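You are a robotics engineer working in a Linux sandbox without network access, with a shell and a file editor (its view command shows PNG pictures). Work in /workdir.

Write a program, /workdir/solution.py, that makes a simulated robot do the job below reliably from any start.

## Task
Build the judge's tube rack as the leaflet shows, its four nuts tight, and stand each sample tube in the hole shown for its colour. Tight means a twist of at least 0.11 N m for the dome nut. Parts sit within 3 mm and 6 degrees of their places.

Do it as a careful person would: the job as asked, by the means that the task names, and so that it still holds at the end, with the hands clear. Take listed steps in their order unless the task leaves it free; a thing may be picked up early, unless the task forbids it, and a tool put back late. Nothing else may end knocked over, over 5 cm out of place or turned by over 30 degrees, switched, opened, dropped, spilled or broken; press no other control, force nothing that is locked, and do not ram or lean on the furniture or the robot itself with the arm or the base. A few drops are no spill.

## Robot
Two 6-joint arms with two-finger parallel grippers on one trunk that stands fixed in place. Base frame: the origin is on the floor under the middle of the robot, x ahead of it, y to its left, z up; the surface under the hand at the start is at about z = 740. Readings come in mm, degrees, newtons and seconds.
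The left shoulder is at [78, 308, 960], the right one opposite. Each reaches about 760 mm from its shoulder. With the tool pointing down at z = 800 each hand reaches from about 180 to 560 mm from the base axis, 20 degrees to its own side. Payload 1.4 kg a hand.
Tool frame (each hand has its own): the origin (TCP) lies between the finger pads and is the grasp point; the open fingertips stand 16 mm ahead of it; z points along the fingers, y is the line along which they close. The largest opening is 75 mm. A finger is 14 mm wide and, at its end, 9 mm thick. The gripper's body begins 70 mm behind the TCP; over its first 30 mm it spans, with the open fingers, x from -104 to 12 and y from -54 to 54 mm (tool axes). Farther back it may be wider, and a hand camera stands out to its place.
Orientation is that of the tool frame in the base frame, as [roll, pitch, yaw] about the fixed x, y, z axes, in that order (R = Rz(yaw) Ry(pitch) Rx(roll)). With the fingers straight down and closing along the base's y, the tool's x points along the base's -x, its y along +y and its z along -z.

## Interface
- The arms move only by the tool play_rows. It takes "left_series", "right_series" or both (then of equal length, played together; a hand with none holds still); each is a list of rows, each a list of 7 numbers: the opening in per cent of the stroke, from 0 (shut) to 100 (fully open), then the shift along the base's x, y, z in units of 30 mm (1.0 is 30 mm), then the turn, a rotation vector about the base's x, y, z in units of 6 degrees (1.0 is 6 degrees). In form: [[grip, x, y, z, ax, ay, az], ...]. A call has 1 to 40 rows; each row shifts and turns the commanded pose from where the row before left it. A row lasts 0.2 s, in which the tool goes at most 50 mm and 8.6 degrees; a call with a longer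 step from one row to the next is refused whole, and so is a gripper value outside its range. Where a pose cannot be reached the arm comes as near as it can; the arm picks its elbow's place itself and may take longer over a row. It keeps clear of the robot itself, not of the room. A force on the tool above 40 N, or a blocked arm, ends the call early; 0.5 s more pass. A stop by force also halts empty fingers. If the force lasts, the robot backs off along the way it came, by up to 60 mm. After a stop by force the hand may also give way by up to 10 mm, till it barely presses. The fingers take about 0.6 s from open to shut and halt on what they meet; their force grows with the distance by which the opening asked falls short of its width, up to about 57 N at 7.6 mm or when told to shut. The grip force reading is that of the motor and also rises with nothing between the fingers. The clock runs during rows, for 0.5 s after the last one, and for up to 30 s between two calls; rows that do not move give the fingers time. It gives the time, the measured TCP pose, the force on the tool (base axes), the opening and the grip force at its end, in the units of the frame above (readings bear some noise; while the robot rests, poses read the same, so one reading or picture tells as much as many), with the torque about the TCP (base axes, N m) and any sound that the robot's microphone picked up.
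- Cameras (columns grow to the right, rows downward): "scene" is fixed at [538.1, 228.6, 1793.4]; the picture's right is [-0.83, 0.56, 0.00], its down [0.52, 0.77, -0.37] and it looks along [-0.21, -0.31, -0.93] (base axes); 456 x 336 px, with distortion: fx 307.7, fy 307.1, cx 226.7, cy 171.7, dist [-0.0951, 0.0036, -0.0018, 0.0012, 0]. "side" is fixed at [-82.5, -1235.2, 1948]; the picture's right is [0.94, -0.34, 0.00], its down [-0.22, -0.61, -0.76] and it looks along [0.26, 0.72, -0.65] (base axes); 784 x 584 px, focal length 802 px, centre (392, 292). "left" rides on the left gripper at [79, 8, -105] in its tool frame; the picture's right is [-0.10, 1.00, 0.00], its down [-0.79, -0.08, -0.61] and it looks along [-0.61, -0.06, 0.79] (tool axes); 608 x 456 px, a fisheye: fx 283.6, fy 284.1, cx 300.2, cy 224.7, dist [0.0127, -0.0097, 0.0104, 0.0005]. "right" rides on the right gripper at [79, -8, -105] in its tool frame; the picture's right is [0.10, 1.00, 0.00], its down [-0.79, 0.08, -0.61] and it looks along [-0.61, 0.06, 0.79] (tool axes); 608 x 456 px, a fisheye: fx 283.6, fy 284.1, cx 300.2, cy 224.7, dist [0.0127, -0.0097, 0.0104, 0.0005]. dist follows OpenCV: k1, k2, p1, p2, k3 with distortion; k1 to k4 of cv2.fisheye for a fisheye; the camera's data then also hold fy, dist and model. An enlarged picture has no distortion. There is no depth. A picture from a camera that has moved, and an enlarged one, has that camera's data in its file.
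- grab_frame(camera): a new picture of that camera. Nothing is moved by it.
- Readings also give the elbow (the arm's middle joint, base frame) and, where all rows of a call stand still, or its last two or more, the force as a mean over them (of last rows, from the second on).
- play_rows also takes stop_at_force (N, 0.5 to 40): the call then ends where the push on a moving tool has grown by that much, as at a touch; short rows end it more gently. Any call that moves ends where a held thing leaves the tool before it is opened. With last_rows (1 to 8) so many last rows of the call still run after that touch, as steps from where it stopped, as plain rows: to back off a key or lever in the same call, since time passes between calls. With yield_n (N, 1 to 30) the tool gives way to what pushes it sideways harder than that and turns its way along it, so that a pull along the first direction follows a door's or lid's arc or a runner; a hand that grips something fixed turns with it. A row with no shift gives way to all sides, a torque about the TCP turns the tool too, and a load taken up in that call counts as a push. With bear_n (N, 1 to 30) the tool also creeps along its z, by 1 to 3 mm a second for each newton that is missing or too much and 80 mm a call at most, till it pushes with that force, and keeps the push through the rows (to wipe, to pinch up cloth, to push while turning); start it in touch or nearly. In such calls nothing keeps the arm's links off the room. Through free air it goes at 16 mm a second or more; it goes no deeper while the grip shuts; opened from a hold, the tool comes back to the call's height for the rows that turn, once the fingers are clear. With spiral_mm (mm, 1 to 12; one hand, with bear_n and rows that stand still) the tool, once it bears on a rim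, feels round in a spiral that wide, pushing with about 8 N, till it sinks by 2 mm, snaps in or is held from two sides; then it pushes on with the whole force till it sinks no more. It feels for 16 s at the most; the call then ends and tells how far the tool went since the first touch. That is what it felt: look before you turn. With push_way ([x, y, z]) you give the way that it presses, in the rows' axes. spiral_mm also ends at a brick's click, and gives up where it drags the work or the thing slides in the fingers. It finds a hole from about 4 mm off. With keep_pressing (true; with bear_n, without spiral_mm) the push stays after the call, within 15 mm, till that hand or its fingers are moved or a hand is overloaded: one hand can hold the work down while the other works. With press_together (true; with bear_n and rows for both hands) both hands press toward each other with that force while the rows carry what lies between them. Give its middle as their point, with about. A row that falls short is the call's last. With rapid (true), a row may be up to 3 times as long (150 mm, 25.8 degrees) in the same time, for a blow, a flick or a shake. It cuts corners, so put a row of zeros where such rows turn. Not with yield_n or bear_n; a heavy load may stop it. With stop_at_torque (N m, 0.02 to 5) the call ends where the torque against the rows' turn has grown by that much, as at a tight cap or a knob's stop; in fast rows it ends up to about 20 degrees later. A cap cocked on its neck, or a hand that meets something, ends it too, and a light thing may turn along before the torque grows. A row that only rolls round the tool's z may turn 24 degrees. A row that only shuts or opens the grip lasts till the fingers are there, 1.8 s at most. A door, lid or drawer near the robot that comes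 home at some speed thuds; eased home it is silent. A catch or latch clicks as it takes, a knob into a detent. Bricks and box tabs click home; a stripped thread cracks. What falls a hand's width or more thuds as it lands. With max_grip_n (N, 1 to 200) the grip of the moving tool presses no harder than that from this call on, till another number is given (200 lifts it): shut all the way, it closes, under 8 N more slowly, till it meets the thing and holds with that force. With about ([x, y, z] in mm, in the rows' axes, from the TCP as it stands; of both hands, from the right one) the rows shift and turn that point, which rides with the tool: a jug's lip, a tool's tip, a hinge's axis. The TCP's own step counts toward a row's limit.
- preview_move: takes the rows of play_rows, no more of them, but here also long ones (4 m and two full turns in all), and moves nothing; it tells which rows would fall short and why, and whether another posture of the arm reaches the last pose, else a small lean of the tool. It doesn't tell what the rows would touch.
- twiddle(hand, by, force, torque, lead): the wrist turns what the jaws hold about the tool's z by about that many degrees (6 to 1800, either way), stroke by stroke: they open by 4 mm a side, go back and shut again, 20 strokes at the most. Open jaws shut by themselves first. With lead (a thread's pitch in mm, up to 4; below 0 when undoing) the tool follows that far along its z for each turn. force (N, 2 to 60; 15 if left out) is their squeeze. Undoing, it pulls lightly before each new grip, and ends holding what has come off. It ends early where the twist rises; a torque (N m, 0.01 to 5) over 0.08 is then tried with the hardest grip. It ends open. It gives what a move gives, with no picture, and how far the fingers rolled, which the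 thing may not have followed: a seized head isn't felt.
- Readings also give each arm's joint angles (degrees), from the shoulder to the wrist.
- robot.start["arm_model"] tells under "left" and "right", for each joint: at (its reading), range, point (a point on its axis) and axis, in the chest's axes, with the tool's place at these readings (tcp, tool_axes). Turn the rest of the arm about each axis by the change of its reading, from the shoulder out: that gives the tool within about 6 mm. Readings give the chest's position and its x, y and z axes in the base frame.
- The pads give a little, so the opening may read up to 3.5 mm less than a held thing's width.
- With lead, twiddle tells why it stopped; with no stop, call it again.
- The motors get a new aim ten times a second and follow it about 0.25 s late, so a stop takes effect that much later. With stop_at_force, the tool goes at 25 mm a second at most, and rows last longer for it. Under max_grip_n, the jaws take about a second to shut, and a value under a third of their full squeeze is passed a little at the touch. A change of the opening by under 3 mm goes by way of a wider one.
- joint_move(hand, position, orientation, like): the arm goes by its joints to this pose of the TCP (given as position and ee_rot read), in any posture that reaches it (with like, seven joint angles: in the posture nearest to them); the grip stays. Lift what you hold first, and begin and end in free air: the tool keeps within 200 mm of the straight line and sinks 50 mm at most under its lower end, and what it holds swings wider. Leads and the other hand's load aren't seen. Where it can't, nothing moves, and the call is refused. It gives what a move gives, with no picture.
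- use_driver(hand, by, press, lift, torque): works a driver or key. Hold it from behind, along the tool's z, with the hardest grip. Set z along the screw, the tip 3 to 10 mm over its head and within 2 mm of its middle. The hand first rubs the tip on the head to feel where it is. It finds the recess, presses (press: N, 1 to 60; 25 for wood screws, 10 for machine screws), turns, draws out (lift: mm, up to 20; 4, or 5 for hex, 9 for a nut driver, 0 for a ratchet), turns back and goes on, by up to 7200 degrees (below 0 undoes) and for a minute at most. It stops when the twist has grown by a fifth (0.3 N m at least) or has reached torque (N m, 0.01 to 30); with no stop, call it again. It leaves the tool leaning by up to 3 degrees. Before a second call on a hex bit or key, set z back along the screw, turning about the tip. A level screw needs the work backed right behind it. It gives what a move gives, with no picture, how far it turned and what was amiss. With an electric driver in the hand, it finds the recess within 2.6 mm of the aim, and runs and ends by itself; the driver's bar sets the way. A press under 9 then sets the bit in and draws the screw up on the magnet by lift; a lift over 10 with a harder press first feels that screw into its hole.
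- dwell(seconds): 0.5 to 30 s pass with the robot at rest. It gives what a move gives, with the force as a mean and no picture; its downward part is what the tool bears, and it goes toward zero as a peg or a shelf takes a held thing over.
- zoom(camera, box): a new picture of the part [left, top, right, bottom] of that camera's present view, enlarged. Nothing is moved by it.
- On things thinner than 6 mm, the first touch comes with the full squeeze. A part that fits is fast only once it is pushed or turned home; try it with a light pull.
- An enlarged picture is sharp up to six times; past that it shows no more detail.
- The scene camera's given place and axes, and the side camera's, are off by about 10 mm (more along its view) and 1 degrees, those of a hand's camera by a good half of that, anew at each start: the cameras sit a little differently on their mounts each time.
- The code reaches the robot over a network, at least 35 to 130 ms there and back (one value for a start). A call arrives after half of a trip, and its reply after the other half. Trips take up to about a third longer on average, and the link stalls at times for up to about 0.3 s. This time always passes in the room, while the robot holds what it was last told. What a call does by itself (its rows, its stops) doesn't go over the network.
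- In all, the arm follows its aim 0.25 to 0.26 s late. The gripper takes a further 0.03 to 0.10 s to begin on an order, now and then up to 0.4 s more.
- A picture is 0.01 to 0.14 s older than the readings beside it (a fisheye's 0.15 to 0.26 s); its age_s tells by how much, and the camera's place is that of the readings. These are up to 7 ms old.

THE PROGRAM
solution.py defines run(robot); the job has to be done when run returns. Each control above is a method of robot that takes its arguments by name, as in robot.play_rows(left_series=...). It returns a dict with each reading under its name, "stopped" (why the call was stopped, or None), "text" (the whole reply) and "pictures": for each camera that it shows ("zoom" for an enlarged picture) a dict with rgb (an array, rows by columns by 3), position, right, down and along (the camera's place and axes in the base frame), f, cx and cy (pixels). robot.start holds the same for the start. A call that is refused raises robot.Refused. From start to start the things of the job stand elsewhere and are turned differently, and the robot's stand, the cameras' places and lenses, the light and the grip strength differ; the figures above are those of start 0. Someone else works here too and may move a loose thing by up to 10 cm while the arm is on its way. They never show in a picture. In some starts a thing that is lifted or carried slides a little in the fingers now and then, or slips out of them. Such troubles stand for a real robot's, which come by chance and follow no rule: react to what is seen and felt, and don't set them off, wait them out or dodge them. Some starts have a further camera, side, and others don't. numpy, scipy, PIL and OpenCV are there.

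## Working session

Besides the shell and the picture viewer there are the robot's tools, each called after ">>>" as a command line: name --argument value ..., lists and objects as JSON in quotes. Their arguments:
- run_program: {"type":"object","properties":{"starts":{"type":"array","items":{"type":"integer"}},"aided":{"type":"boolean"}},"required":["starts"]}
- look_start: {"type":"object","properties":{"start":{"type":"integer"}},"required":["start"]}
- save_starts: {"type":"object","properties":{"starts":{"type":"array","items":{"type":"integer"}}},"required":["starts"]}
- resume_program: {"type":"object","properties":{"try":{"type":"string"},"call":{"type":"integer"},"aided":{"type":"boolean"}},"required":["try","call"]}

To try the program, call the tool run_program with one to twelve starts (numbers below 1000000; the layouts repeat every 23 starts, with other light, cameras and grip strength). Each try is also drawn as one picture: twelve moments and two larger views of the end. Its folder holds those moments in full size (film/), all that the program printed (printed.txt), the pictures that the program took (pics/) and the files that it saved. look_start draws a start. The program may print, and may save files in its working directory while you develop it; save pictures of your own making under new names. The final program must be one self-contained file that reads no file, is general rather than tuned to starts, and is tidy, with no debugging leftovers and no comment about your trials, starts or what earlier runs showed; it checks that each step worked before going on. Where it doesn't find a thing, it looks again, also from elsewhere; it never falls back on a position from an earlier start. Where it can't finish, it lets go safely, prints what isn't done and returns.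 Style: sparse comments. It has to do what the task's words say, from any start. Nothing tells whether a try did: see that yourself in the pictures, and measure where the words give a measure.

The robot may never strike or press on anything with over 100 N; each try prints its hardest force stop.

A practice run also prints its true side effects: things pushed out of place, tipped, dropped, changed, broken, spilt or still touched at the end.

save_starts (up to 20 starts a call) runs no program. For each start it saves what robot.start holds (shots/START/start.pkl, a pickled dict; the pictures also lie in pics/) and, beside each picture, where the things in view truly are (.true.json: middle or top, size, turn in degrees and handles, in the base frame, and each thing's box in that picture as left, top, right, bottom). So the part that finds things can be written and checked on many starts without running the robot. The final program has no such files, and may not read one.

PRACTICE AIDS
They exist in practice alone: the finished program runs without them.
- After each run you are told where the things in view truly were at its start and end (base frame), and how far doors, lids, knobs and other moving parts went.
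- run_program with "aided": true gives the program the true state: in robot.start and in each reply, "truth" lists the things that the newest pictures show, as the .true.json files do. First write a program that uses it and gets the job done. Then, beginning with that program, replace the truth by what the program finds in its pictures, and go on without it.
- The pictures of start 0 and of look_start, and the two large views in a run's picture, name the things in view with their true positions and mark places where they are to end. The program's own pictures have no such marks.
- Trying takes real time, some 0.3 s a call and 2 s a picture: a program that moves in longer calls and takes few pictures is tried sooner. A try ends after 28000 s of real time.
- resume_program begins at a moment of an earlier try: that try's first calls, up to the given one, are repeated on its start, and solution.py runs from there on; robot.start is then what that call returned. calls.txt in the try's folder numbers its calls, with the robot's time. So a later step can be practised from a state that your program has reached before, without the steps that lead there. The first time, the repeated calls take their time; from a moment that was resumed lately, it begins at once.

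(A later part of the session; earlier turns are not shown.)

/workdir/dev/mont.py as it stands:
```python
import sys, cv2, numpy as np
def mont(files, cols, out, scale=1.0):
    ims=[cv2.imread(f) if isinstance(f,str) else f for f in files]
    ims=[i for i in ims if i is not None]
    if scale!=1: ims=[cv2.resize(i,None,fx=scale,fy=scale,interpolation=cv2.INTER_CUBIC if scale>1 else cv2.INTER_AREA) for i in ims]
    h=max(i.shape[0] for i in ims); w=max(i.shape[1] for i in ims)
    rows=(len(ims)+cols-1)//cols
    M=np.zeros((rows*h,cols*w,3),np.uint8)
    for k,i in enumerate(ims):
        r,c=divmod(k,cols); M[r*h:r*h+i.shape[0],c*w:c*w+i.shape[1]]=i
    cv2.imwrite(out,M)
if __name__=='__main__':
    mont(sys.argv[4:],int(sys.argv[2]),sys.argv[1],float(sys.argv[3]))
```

View /workdir/dev/m.png

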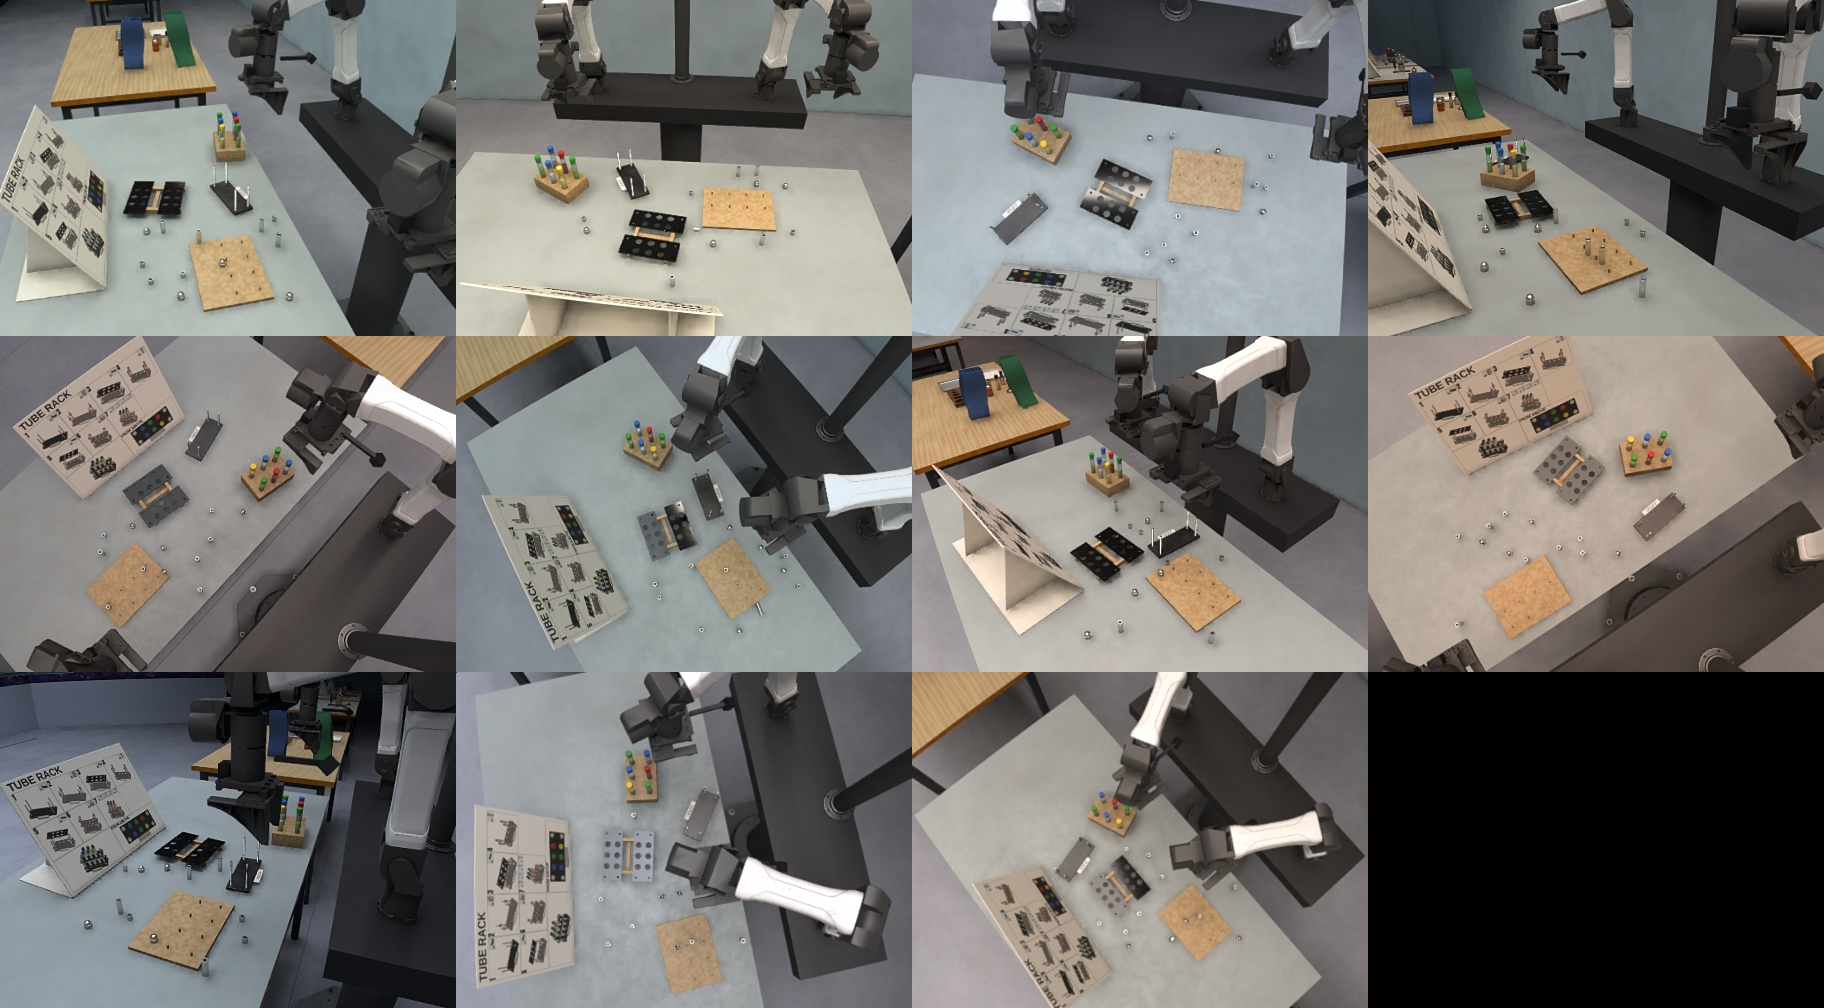

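```bash
cd /workdir; cat > solution.py <<'EOF'
import numpy as np, cv2
def save(r,name,cam='zoom'):
    cv2.imwrite(name+'.png',r['pictures'][cam]['rgb'][:,:,::-1])
def run(robot):
    r=robot.zoom(camera='scene',box=[20,50,210,230]); save(r,'leaf')
    print({k:(v if k!='rgb' else v.shape) for k,v in r['pictures']['zoom'].items()})
    print(r['text'])
    for i,b in enumerate([[25,80,100,145],[85,65,165,135],[50,130,125,200],[110,110,200,200]]):
        r=robot.zoom(camera='scene',box=b); save(r,'leaf%d'%i)
    for i,b in enumerate([[280,240,400,360],[340,340,490,480],[440,230,640,390],[160,250,290,380]]):
        r=robot.zoom(camera='side',box=b); save(r,'side%d'%i)
    print({k:(v if k!='rgb' else v.shape) for k,v in r['pictures']['zoom'].items()})
    r=robot.zoom(camera='left',box=[200,100,400,300]); save(r,'l0')
    print({k:(v if k!='rgb' else v.shape) for k,v in r['pictures']['zoom'].items()})
    r=robot.grab_frame(camera='left')
    print(r.keys(), r['text'])
    r=robot.play_rows(left_series=[[100,0,0,0,0,0,0]])
    print(r.keys(), r['text'], r['pictures'].keys())
    r=robot.preview_move(left_series=[[100,15,0,-7,0,0,0]])
    print(r.keys(), r['text'])
    print(dir(robot))
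EOF
```

```text
(no output)
```

>>> run_program --starts '[1]' --aided true

```text
start 1: the program ran to its end; ended at 2 s after 13 calls; force stops 0; side effects: none; picture: runs/004_start1/film.png
truly, at the start (base frame, mm): rack base middle [352.0, 1.0, 779.0], turned -148.0 degrees; short spacer middle [483.0, 324.0, 755.0], turned 112.0 degrees; long spacer middle [293.0, 168.0, 759.0], turned -58.0 degrees; short spacer middle [601.0, 416.0, 747.0], turned -83.0 degrees; long spacer middle [317.0, 287.0, 759.0], turned -167.0 degrees; short spacer middle [313.0, 214.0, 747.0], turned -167.0 degrees; long spacer middle [396.0, 205.0, 767.0], turned 69.0 degrees; short spacer middle [675.0, 289.0, 747.0], turned -85.0 degrees; long spacer middle [618.0, 201.0, 759.0], turned -26.0 degrees; holed acrylic plate middle [508.0, 63.0, 756.0], turned -92.0 degrees; holed acrylic plate middle [598.0, 60.0, 756.0], turned -92.0 degrees; blue-capped sample tube middle [363.0, -178.0, 802.0], turned -68.0 degrees; blue-capped sample tube middle [333.0, -238.0, 802.0], turned -68.0 degrees; green-capped sample tube middle [300.0, -155.0, 802.0], turned -68.0 degrees; green-capped sample tube middle [379.0, -220.0, 802.0], turned -68.0 degrees; yellow-capped sample tube middle [346.0, -136.0, 802.0], turned -68.0 degrees
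truly, at the end (base frame, mm): rack base middle [352.0, 1.0, 779.0], turned -148.0 degrees; short spacer middle [483.0, 324.0, 755.0], turned 112.0 degrees; long spacer middle [293.0, 168.0, 759.0], turned -58.0 degrees; short spacer middle [601.0, 416.0, 747.0], turned -83.0 degrees; long spacer middle [317.0, 287.0, 759.0], turned -167.0 degrees; short spacer middle [313.0, 214.0, 747.0], turned -167.0 degrees; long spacer middle [396.0, 205.0, 767.0], turned 69.0 degrees; short spacer middle [675.0, 289.0, 747.0], turned -85.0 degrees; long spacer middle [618.0, 201.0, 759.0], turned -26.0 degrees; holed acrylic plate middle [508.0, 63.0, 756.0], turned -92.0 degrees; holed acrylic plate middle [598.0, 60.0, 756.0], turned -92.0 degrees; blue-capped sample tube middle [363.0, -178.0, 802.0], turned -68.0 degrees; blue-capped sample tube middle [333.0, -238.0, 802.0], turned -68.0 degrees; green-capped sample tube middle [300.0, -155.0, 802.0], turned -68.0 degrees; green-capped sample tube middle [379.0, -220.0, 802.0], turned -68.0 degrees; yellow-capped sample tube middle [346.0, -136.0, 802.0], turned -68.0 degrees
9, 0.    ]), 'down': array([ 0.7572, -0.2031, -0.6208]), 'along': array([-0.5996,  0.1608, -0.784 ]), 'f': 2927.0, 'cx': 1142.2, 'cy': 188.7, 'age_s': 0.098, 'rgb': (584, 784, 3)}
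{'position': array([ 224.4,  148.7, 1080.4]), 'right': array([0.1002, 0.995 , 0.    ]), 'down': array([ 0.786 , -0.0792,  0.6131]), 'along': array([ 0.61  , -0.0614, -0.79  ]), 'f': 772.1, 'cx': 304.5, 'cy': 383.8, 'age_s': 0.212, 'rgb': (608, 608, 3)}
dict_keys(['stopped', 'text', 'taken', 'truth', 'pictures']) taken
dict_keys(['stopped', 'text', 'time', 'left_position', 'left_ee_rot', 'left_contact_force', 'left_mean force', 'left_moment', 'left_opening', 'left_grip_force', 'left_joint angles', 'left_elbow', 'right_position', 'right_ee_rot', 'right_contact_force', 'right_mean force', 'right_moment', 'right_opening', 'right_grip_force', 'right_joint angles', 'right_elbow', "left joints allow a turn about the tool's z of", 'chest position', 'chest axes', 'truth', 'pictures']) time: 1.7
left_position: [303.5, 140.4, 975.2]
left_ee_rot: [180.0, 0.1, 179.8]
left_contact_force: [0.1, -0.7, 0.4]
left_mean force: [-0.12, 0.03, 0.21]
left_moment: [-0.03, 0.03, 0.02]
left_opening: 75.1
left_grip_force: 0.1
left_joint angles: [29.1, 12.3, 0.0, 92.0, 75.5, 90.0, 28.9]
left_elbow: [126.8, 264.1, 1217.8]
right_position: [310.4, -125.8, 975.3]
right_ee_rot: [-179.8, 0.2, -179.9]
right_contact_force: [0.5, 0.2, 0.0]
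right_mean force: [-0.17, 0.06, 0.24]
right_moment: [-0.02, 0.03, 0.03]
right_opening: 74.9
right_grip_force: 0.1
right_joint angles: [30.8, 15.3, 0.0, 88.3, 76.4, 90.2, 30.7]
right_elbow: [135.7, -255.4, 1214.0]
left joints allow a turn about the tool's z of: [150.0, -90.0]
chest position: [-0.1, 0.0, 960.1]
chest axes: [[1.0, 0.0, 0.0], [0.0, 1.0, 0.0], [0.0, 0.0, 1.0]] dict_keys([])
dict_keys(['stopped', 'text', 'left hand would fall short', 'truth', 'pictures']) left hand would fall short: row 1 (row 1: joint 4 at its end (1 is at the shoulder); short by 282.0 mm and 0.0 degrees; no clear posture reaches the last pose from here)
['Refused', '__class__', '__delattr__', '__dict__', '__dir__', '__doc__', '__eq__', '__firstlineno__', '__format__', '__ge__', '__getattr__', '__getattribute__', '__getstate__', '__gt__', '__hash__', '__init__', '__init_subclass__', '__le__', '__lt__', '__module__', '__ne__', '__new__', '__reduce__', '__reduce_ex__', '__repr__', '__setattr__', '__sizeof__', '__static_attributes__', '__str__', '__subclasshook__', '__weakref__', '_answer', '_n', 'start']
```

```bash
cd /workdir; ls -R runs/004_start1; cat runs/004_start1/printed.txt | head -20; cat runs/004_start1/calls.txt; ls
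```

```text
runs/004_start1:
calls.txt
film
film.png
l0.png
leaf.png
leaf0.png
leaf1.png
leaf2.png
leaf3.png
pics
printed.txt
side0.png
side1.png
side2.png
side3.png
solution.py

runs/004_start1/film:
00_0s.png
01_0s.png
02_0s.png
03_0s.png
04_0s.png
05_0s.png
06_2s.png
07_2s.png
08_2s.png
09_2s.png
10_2s.png
11_2s.png

runs/004_start1/pics:
000_left.json
000_left.png
000_right.json
000_right.png
000_scene.json
000_scene.png
000_side.json
000_side.png
001_zoom.json
001_zoom.png
002_zoom.json
002_zoom.png
003_zoom.json
003_zoom.png
004_zoom.json
004_zoom.png
005_zoom.json
005_zoom.png
006_zoom.json
006_zoom.png
007_zoom.json
007_zoom.png
008_zoom.json
008_zoom.png
009_zoom.json
009_zoom.png
010_zoom.json
010_zoom.png
011_left.json
011_left.png
{'position': array([ 123.2,  916.4, 1155. ]), 'right': array([-0.8957, -0.4447,  0.    ]), 'down': array([-0.1568,  0.3159, -0.9357]), 'along': array([ 0.4161, -0.8382, -0.3527]), 'f': 750.2, 'cx': 434.9, 'cy': 225.7, 'age_s': 0.105, 'rgb': (334, 456, 3)}
1.79 times; it has an f, cx and cy of its own
{'position': array([ 978.4,  -81.4, 1595.8]), 'right': array([0.259 , 0.9659, 0.    ]), 'down': array([ 0.7572, -0.2031, -0.6208]), 'along': array([-0.5996,  0.1608, -0.784 ]), 'f': 2927.0, 'cx': 1142.2, 'cy': 188.7, 'age_s': 0.098, 'rgb': (584, 784, 3)}
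{'position': array([ 224.4,  148.7, 1080.4]), 'right': array([0.1002, 0.995 , 0.    ]), 'down': array([ 0.786 , -0.0792,  0.6131]), 'along': array([ 0.61  , -0.0614, -0.79  ]), 'f': 772.1, 'cx': 304.5, 'cy': 383.8, 'age_s': 0.212, 'rgb': (608, 608, 3)}
dict_keys(['stopped', 'text', 'taken', 'truth', 'pictures']) taken
dict_keys(['stopped', 'text', 'time', 'left_position', 'left_ee_rot', 'left_contact_force', 'left_mean force', 'left_moment', 'left_opening', 'left_grip_force', 'left_joint angles', 'left_elbow', 'right_position', 'right_ee_rot', 'right_contact_force', 'right_mean force', 'right_moment', 'right_opening', 'right_grip_force', 'right_joint angles', 'right_elbow', "left joints allow a turn about the tool's z of", 'chest position', 'chest axes', 'truth', 'pictures']) time: 1.7
left_position: [303.5, 140.4, 975.2]
left_ee_rot: [180.0, 0.1, 179.8]
left_contact_force: [0.1, -0.7, 0.4]
left_mean force: [-0.12, 0.03, 0.21]
left_moment: [-0.03, 0.03, 0.02]
left_opening: 75.1
left_grip_force: 0.1
left_joint angles: [29.1, 12.3, 0.0, 92.0, 75.5, 90.0, 28.9]
left_elbow: [126.8, 264.1, 1217.8]
right_position: [310.4, -125.8, 975.3]
right_ee_rot: [-179.8, 0.2, -179.9]
right_contact_force: [0.5, 0.2, 0.0]
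right_mean force: [-0.17, 0.06, 0.24]
right_moment: [-0.02, 0.03, 0.03]
1 0.1 s zoom
2 0.2 s zoom
3 0.2 s zoom
4 0.3 s zoom
5 0.3 s zoom
6 0.4 s zoom
7 0.5 s zoom
8 0.6 s zoom
9 0.7 s zoom
10 0.8 s zoom
11 0.9 s grab_frame
12 1.7 s play_rows
13 1.7 s preview_move
dev
pics
runs
shots
solution.py
start0
```

```bash
cd /workdir; R=runs/004_start1; python3 dev/mont.py dev/m.png 2 2 $R/leaf0.png $R/leaf1.png $R/leaf2.png $R/leaf3.png;  python3 dev/mont.py dev/m2.png 2 1 $R/side0.png $R/side1.png $R/side2.png $R/side3.png; python3 dev/mont.py dev/m3.png 1 3 $R/leaf.png
```

```text
(no output)
```

View /workdir/dev/m.png

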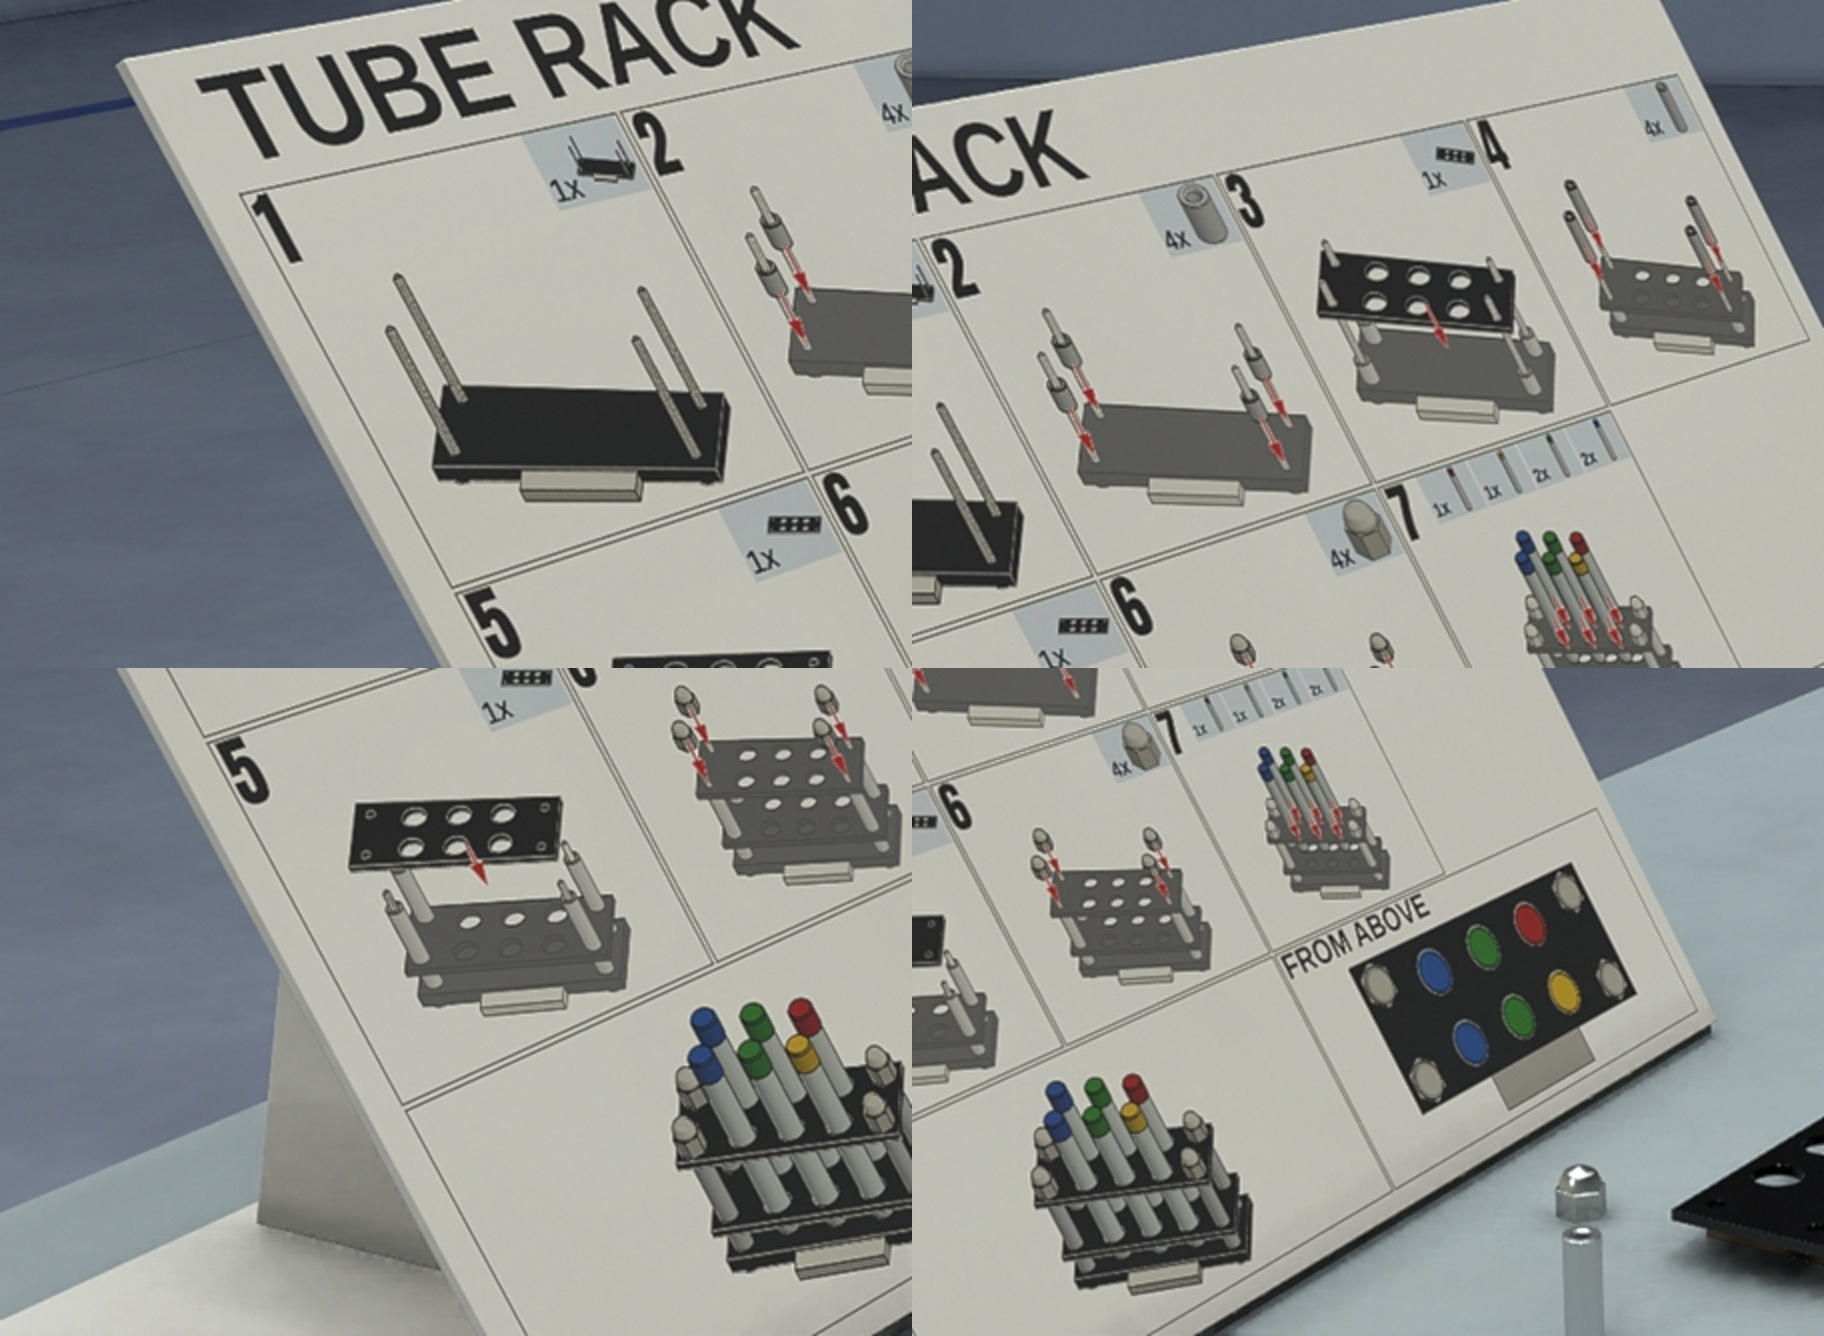

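View /workdir/dev/m2.png

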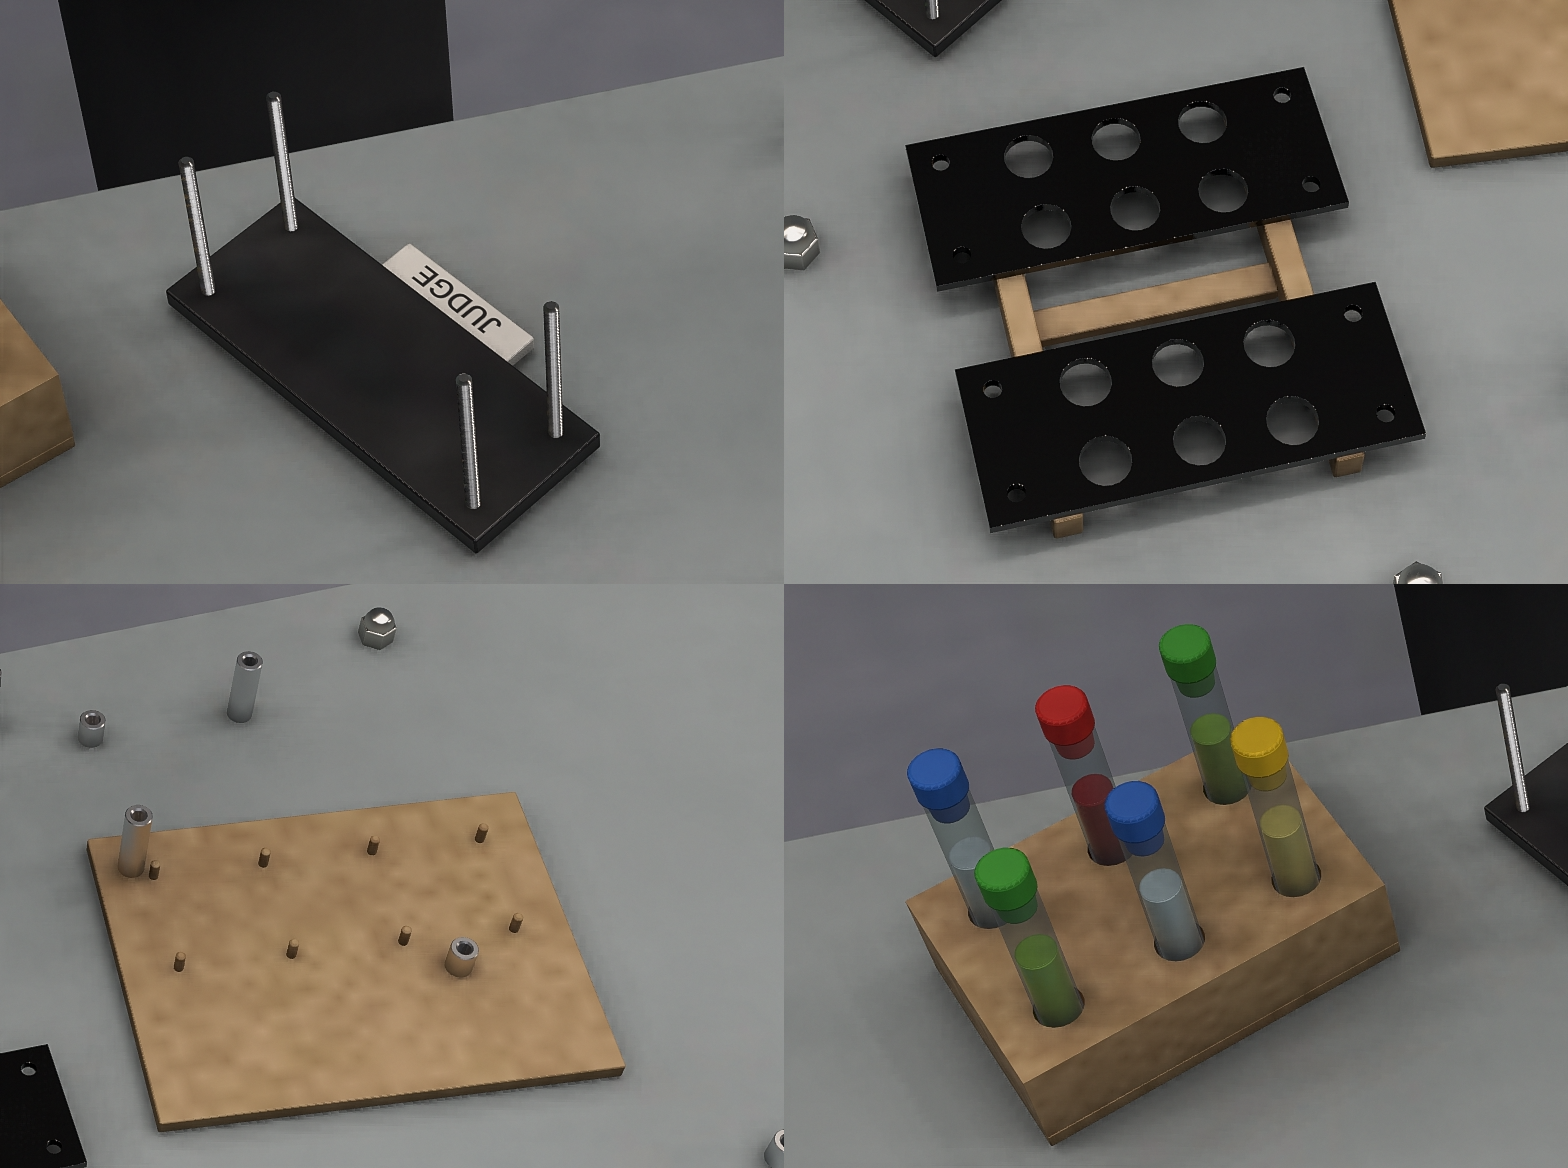

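```bash
cd /workdir; cat > dev/kin0.py <<'EOF'
import pickle, numpy as np
from scipy.spatial.transform import Rotation as Ro
np.set_printoptions(precision=2,suppress=True)
def zero_model(m):
    P=np.array(m['point'],float); A=np.array(m['axis'],float); q=np.radians(m['at'])
    T=np.array(m['tcp'],float); R=np.array(m['tool_axes']).T
    for j in range(6,-1,-1):
        if j==2: continue
        r=Ro.from_rotvec(A[j]/np.linalg.norm(A[j])*(-q[j]+(np.pi/2 if j==5 else 0))).as_matrix()
        for k in range(j+1,7):
            P[k]=P[j]+r@(P[k]-P[j]); A[k]=r@A[k]
        T=P[j]+r@(T-P[j]); R=r@R
    return P,A,T,R
for s in (0,1,7):
    st=pickle.load(open(f'shots/{s}/start.pkl','rb'))
    for h in ('left','right'):
        P,A,T,R=zero_model(st['arm_model'][h])
        if s==0: print(h);print(np.c_[P,A]);print(R)
        print(s,h,T,P[3],P[4])
        p=st['pictures'][h]; Rt=Ro.from_euler('xyz',st[h+'_ee_rot'],degrees=True).as_matrix()
        print('   cam',Rt.T@(p['position']-st[h+'_position']),(Rt.T@np.c_[p['right'],p['down'],p['along']]).T.ravel().round(3).tolist(),p['f'],p['fy'],p['cx'],p['cy'],p['dist'].tolist(),p['rgb'].shape)
for s in range(23):
    st=pickle.load(open(f'shots/{s}/start.pkl','rb'))
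    print(s,[(c,p['f'],p.get('model'),p['rgb'].shape[:2]) for c,p in st['pictures'].items()])
EOF
python3 dev/kin0.py; python3 -c "import torch" ; pip list 2>/dev/null | head -60; which gcc g++ cc
```

```text
left
[[ 60.   300.   -40.9    0.     0.    -1.  ]
 [ 80.   299.95   0.     0.     1.     0.  ]
 [ 80.   299.95   0.     0.     0.     0.  ]
 [ 79.98 299.97 264.02   0.     1.     0.  ]
 [ 19.96 299.94 509.04   0.     1.    -0.  ]
 [-19.51 300.02 583.05  -1.     0.    -0.  ]
 [ 19.97 299.99 618.34   0.     0.    -1.  ]]
[[ 1.  0. -0.]
 [-0.  1. -0.]
 [ 0.  0.  1.]]
0 left [ 63.93 299.98 749.36] [ 79.98 299.97 264.02] [ 19.96 299.94 509.04]
   cam [  79.49    7.6  -105.08] [-0.095, 0.996, 0.001, -0.787, -0.075, -0.612, -0.609, -0.059, 0.791] 283.6 284.1 300.2 224.7 [0.0127, -0.0097, 0.0104, 0.0005] (456, 608, 3)
right
[[  60.   -300.    -40.9     0.      0.      1.  ]
 [  80.03 -299.94    0.      0.      1.      0.  ]
 [  80.03 -299.94    0.      0.      0.      0.  ]
 [  80.01 -299.96  263.98    0.      1.      0.  ]
 [  19.98 -300.    508.91    0.      1.     -0.  ]
 [ -19.59 -299.98  582.94    1.     -0.      0.  ]
 [  19.97 -300.01  618.21    0.      0.      1.  ]]
[[ 1. -0.  0.]
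 [ 0.  1.  0.]
 [-0. -0.  1.]]
0 right [  63.9  -300.01  749.2 ] [  80.01 -299.96  263.98] [  19.98 -300.    508.91]
   cam [  79.48   -6.9  -104.06] [0.099, 0.995, -0.0, -0.787, 0.078, -0.612, -0.609, 0.061, 0.791] 283.6 284.1 300.2 224.7 [0.0127, -0.0097, 0.0104, 0.0005] (456, 608, 3)
1 left [ 64.04 299.95 749.24] [ 80.01 299.95 263.96] [ 20.01 299.95 508.93]
   cam [  79.04    8.02 -105.34] [-0.097, 0.995, 0.0, -0.787, -0.076, -0.612, -0.609, -0.059, 0.791] 283.6 284.1 300.2 224.7 [0.0127, -0.0097, 0.0104, 0.0005] (456, 608, 3)
1 right [  63.97 -299.98  749.33] [  79.97 -299.97  264.01] [  19.99 -299.97  509.06]
   cam [  78.45   -8.03 -104.15] [0.097, 0.995, -0.001, -0.788, 0.076, -0.611, -0.608, 0.06, 0.791] 283.6 284.1 300.2 224.7 [0.0127, -0.0097, 0.0104, 0.0005] (456, 608, 3)
7 left [ 64.   300.02 749.31] [ 80.01 299.97 263.98] [ 20.01 299.99 509.01]
   cam [  79.23    7.37 -105.24] [-0.097, 0.995, -0.0, -0.787, -0.077, -0.612, -0.609, -0.059, 0.791] 283.6 284.1 300.2 224.7 [0.0127, -0.0097, 0.0104, 0.0005] (456, 608, 3)
7 right [  64.   -299.94  749.36] [  79.99 -299.93  264.06] [  20.01 -299.92  509.02]
   cam [  79.71   -7.1  -104.33] [0.096, 0.995, 0.001, -0.788, 0.076, -0.611, -0.609, 0.058, 0.791] 283.6 284.1 300.2 224.7 [0.0127, -0.0097, 0.0104, 0.0005] (456, 608, 3)
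0 [('scene', 307.7, 'radial', (336, 456)), ('right', 283.6, 'fisheye', (456, 608)), ('left', 283.6, 'fisheye', (456, 608)), ('side', 802.3, None, (584, 784))]
1 [('scene', 418.1, 'radial', (336, 456)), ('right', 283.6, 'fisheye', (456, 608)), ('left', 283.6, 'fisheye', (456, 608)), ('side', 651.6, None, (584, 784))]
2 [('scene', 418.1, 'radial', (336, 456)), ('right', 283.6, 'fisheye', (456, 608)), ('left', 283.6, 'fisheye', (456, 608)), ('side', 685.4, None, (584, 784))]
3 [('scene', 393.4, 'radial', (336, 456)), ('right', 283.6, 'fisheye', (456, 608)), ('left', 283.6, 'fisheye', (456, 608)), ('side', 727.5, None, (584, 784))]
4 [('scene', 398.9, 'radial', (336, 456)), ('right', 283.6, 'fisheye', (456, 608)), ('left', 283.6, 'fisheye', (456, 608)), ('side', 654.9, None, (584, 784))]
5 [('scene', 329.6, 'radial', (336, 456)), ('right', 283.6, 'fisheye', (456, 608)), ('left', 283.6, 'fisheye', (456, 608)), ('side', 802.3, None, (584, 784))]
6 [('scene', 331.0, 'radial', (336, 456)), ('right', 283.6, 'fisheye', (456, 608)), ('left', 283.6, 'fisheye', (456, 608)), ('side', 685.9, None, (584, 784))]
7 [('scene', 418.1, 'radial', (336, 456)), ('right', 283.6, 'fisheye', (456, 608)), ('left', 283.6, 'fisheye', (456, 608)), ('side', 802.3, None, (584, 784))]
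8 [('scene', 354.6, 'radial', (336, 456)), ('right', 283.6, 'fisheye', (456, 608)), ('left', 283.6, 'fisheye', (456, 608)), ('side', 676.8, None, (584, 784))]
9 [('scene', 398.5, 'radial', (336, 456)), ('right', 283.6, 'fisheye', (456, 608)), ('left', 283.6, 'fisheye', (456, 608)), ('side', 802.3, None, (584, 784))]
10 [('scene', 370.0, 'radial', (336, 456)), ('right', 283.6, 'fisheye', (456, 608)), ('left', 283.6, 'fisheye', (456, 608)), ('side', 802.3, None, (584, 784))]
11 [('scene', 373.3, 'radial', (336, 456)), ('right', 283.6, 'fisheye', (456, 608)), ('left', 283.6, 'fisheye', (456, 608)), ('side', 802.3, None, (584, 784))]
12 [('scene', 418.1, 'radial', (336, 456)), ('right', 283.6, 'fisheye', (456, 608)), ('left', 283.6, 'fisheye', (456, 608)), ('side', 753.7, None, (584, 784))]
13 [('scene', 365.0, 'radial', (336, 456)), ('right', 283.6, 'fisheye', (456, 608)), ('left', 283.6, 'fisheye', (456, 608)), ('side', 802.3, None, (584, 784))]
14 [('scene', 407.0, 'radial', (336, 456)), ('right', 283.6, 'fisheye', (456, 608)), ('left', 283.6, 'fisheye', (456, 608)), ('side', 738.0, None, (584, 784))]
15 [('scene', 383.6, 'radial', (336, 456)), ('right', 283.6, 'fisheye', (456, 608)), ('left', 283.6, 'fisheye', (456, 608)), ('side', 802.3, None, (584, 784))]
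16 [('scene', 355.3, 'radial', (336, 456)), ('right', 283.6, 'fisheye', (456, 608)), ('left', 283.6, 'fisheye', (456, 608)), ('side', 687.6, None, (584, 784))]
17 [('scene', 327.8, 'radial', (336, 456)), ('right', 283.6, 'fisheye', (456, 608)), ('left', 283.6, 'fisheye', (456, 608)), ('side', 774.1, None, (584, 784))]
18 [('scene', 350.2, 'radial', (336, 456)), ('right', 283.6, 'fisheye', (456, 608)), ('left', 283.6, 'fisheye', (456, 608)), ('side', 802.3, None, (584, 784))]
19 [('scene', 404.1, 'radial', (336, 456)), ('right', 283.6, 'fisheye', (456, 608)), ('left', 283.6, 'fisheye', (456, 608)), ('side', 529.6, None, (584, 784))]
20 [('scene', 349.4, 'radial', (336, 456)), ('right', 283.6, 'fisheye', (456, 608)), ('left', 283.6, 'fisheye', (456, 608)), ('side', 587.8, None, (584, 784))]
21 [('scene', 369.3, 'radial', (336, 456)), ('right', 283.6, 'fisheye', (456, 608)), ('left', 283.6, 'fisheye', (456, 608)), ('side', 606.0, None, (584, 784))]
22 [('scene', 418.1, 'radial', (336, 456)), ('right', 283.6, 'fisheye', (456, 608)), ('left', 283.6, 'fisheye', (456, 608)), ('side', 614.6, None, (584, 784))]Traceback (most recent call last):
  File "<string>", line 1, in <module>
    import torch
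ModuleNotFoundError: No module named 'torch'
which: no gcc in (/usr/local/sbin:/usr/local/bin:/usr/sbin:/usr/bin:/sbin:/bin)
which: no g++ in (/usr/local/sbin:/usr/local/bin:/usr/sbin:/usr/bin:/sbin:/bin)
which: no cc in (/usr/local/sbin:/usr/local/bin:/usr/sbin:/usr/bin:/sbin:/bin)
```

```bash
cd /workdir; cat > dev/geo0.py <<'EOF'
import cv2, numpy as np, json
R='runs/004_start1/'
np.set_printoptions(precision=2,suppress=True)
def cam(n):
    d=json.load(open(R+'pics/%03d_zoom.json'%n)); return d
def back(d,uv,z):
    uv=np.array(uv,float).reshape(-1,2)
    Rm=np.array([d['right'],d['down'],d['along']]).T
    r=np.c_[(uv[:,0]-d['cx'])/d['f'],(uv[:,1]-d['cy'])/d['f'],np.ones(len(uv))]@Rm.T
    p=np.array(d['position']); t=(z-p[2])/r[:,2]; return p+r*t[:,None]
d=cam(7); im=cv2.imread(R+'side1.png')
c=np.float32([[957-784,369],[1375-784,283],[1424-784,433],[991-784,527]])
W=back(d,c,758); print(W, np.linalg.norm(W-np.roll(W,1,0),axis=1))
H=cv2.getPerspectiveTransform(c,np.float32([[0,0],[148,0],[148,58],[0,58]])*8+40)
o=cv2.warpPerspective(im,H,(148*8+80,58*8+80),flags=cv2.INTER_CUBIC)
g=cv2.cvtColor(o,cv2.COLOR_BGR2GRAY)
n,l,s,ce=cv2.connectedComponentsWithStats((g>28).astype(np.uint8))
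for i in range(1,n):
    if s[i,4]>200: print((s[i,:2]-40)/8-[74,29],(s[i,:2]+s[i,2:4]-40)/8-[74,29],s[i,2:4]/8)
cv2.imwrite('dev/m.png',np.clip(o.astype(int)*2,0,255).astype(np.uint8))
d=cam(6)
c=np.float32([[168,291],[296,198],[599,434],[476,539]])
for z in (750,752):
    W=back(d,c,z); print(W, np.linalg.norm(W-np.roll(W,1,0),axis=1))
H=cv2.getPerspectiveTransform(c,np.float32([[-74,29],[-74,-29],[74,-29],[74,29]]))
print(cv2.perspectiveTransform(np.float32([[[208,292],[292,228],[556,435],[474,506],[382,263],[409,244],[533,342],[510,360]]]),H))
print(back(d,[[208,292],[292,228],[556,435],[474,506]],752)); print(back(d,[[186,160],[274,95],[551,305],[463,377]],819))
EOF
python3 dev/geo0.py
```

```text
[[563.39 -13.09 758.  ]
 [569.15 133.58 758.  ]
 [626.16 131.24 758.  ]
 [620.83 -15.44 758.  ]] [ 57.48 146.78  57.06 146.78]
[-79. -34.] [79. 34.] [158.  68.]
[-41.5 -24. ] [-23.75  -5.62] [17.75 18.38]
[  0.25 -23.62] [  3.38 -21.75] [3.12 1.88]
[ -9.5  -23.38] [ 8.38 -5.75] [17.88 17.62]
[ 22.88 -23.25] [40.75 -5.75] [17.88 17.5 ]
[ 59.75 -21.12] [ 65.88 -16.12] [6.12 5.  ]
[-67.12 -20.88] [-60.5 -16. ] [6.62 4.88]
[-41.5    5.38] [-23.5   23.75] [18.   18.38]
[-9.12  5.38] [ 8.62 23.75] [17.75 18.38]
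[23.    5.25] [41.   23.62] [18.   18.38]
[60.12 17.5 ] [65.88 22.38] [5.75 4.88]
[[305.63 -67.46 750.  ]
 [276.93 -17.96 750.  ]
 [400.19  58.12 750.  ]
 [429.48  10.21 750.  ]] [146.19  57.21 144.86  56.15]
[[307.22 -67.49 752.  ]
 [278.59 -18.11 752.  ]
 [401.56  57.79 752.  ]
 [430.77   9.99 752.  ]] [145.84  57.08 144.52  56.02]
[[[-64.15  20.04]
  [-64.92 -18.79]
  [ 63.77 -18.73]
  [ 64.28  20.3 ]
  [-31.42 -29.61]
  [-30.93 -42.01]
  [ 30.54 -41.36]
  [ 30.33 -30.42]]]
[[311.12 -54.58 752.  ]
 [291.27 -21.99 752.  ]
 [398.33  44.21 752.  ]
 [418.39  12.23 752.  ]]
[[309.58 -54.09 819.  ]
 [289.68 -21.69 819.  ]
 [396.51  44.6  819.  ]
 [416.28  12.21 819.  ]]
```

View /workdir/dev/m.png

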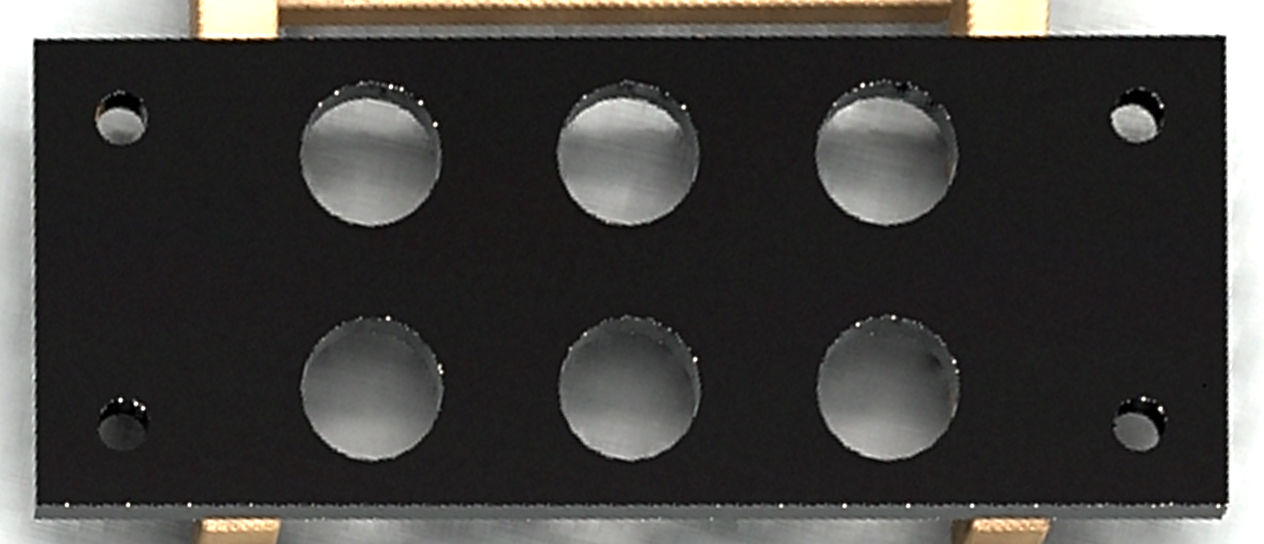

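```bash
cd /workdir; cat > solution.py <<'EOF'
import numpy as np, cv2, pickle, time
from scipy.spatial.transform import Rotation as Ro
np.set_printoptions(precision=2,suppress=True,linewidth=160)
def save(r,name,cam='zoom'):
    cv2.imwrite(name+'.png',r['pictures'][cam]['rgb'][:,:,::-1])
def pose(r,h): return np.array(r[h+'_position']),Ro.from_euler('xyz',r[h+'_ee_rot'],degrees=True)
def run(robot):
    h='left'
    p,R=pose(robot.start,h)
    def go(d,rv=(0,0,0),n=1,still=0,g=100,**kw):
        nonlocal p,R
        rows=[[g,*(np.array(d)/30/n),*(np.array(rv)/6/n)]]*n+[[g,0,0,0,0,0,0]]*still
        t=time.time()
        r=robot.play_rows(left_series=rows,**kw)
        p=p+d; R=Ro.from_rotvec(np.radians(rv))*R
        q,Q=pose(r,h)
        print(d,rv,n,still,'t',r['time'],'err',q-p,np.degrees((Q*R.inv()).as_rotvec()),'F',r[h+'_contact_force'],r['stopped'],r[h+'_opening'],round(time.time()-t,2))
        return r
    go((60,0,-60),n=3)
    for i in range(3): go((0,0,0))
    go((0,0,-40),n=2,still=3)
    go((0,0,0))
    for ax in range(3):
        for s in (1,-1):
            for i in range(6):
                d=np.zeros(3); d[ax]=s*1.0
                go(d)
    for i in range(3): go((0,0,0),(0,0,1))
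    for i in range(3): go((0,0,0),(0,1,0))
    for i in range(3): go((0,0,0),(1,0,0))
    go((0,0,0),(-3,-3,-3))
    for g in (100,30,0):
        r=go((0,0,0),g=g,still=3)
        t=time.time()
        r=robot.grab_frame(camera='left'); save(r,'g%d'%g,'left')
        r=robot.zoom(camera='left',box=[200,120,400,320]); save(r,'z%d'%g)
        print(time.time()-t)
    r=robot.joint_move(hand='left',position=[400,120,900],orientation=[180,0,180])
    print(r['text'])
    r=robot.joint_move(hand='right',position=[380,-130,850],orientation=[140,0,-90])
    print(r['text'])
    r=robot.grab_frame(camera='right'); save(r,'o','right')
    r=robot.zoom(camera='right',box=[150,150,450,450]); save(r,'oz')
    r=robot.zoom(camera='side',box=[200,0,560,270]); save(r,'os')
    r=robot.zoom(camera='scene',box=[180,0,456,200]); save(r,'osc')
EOF
```

```text
(no output)
```

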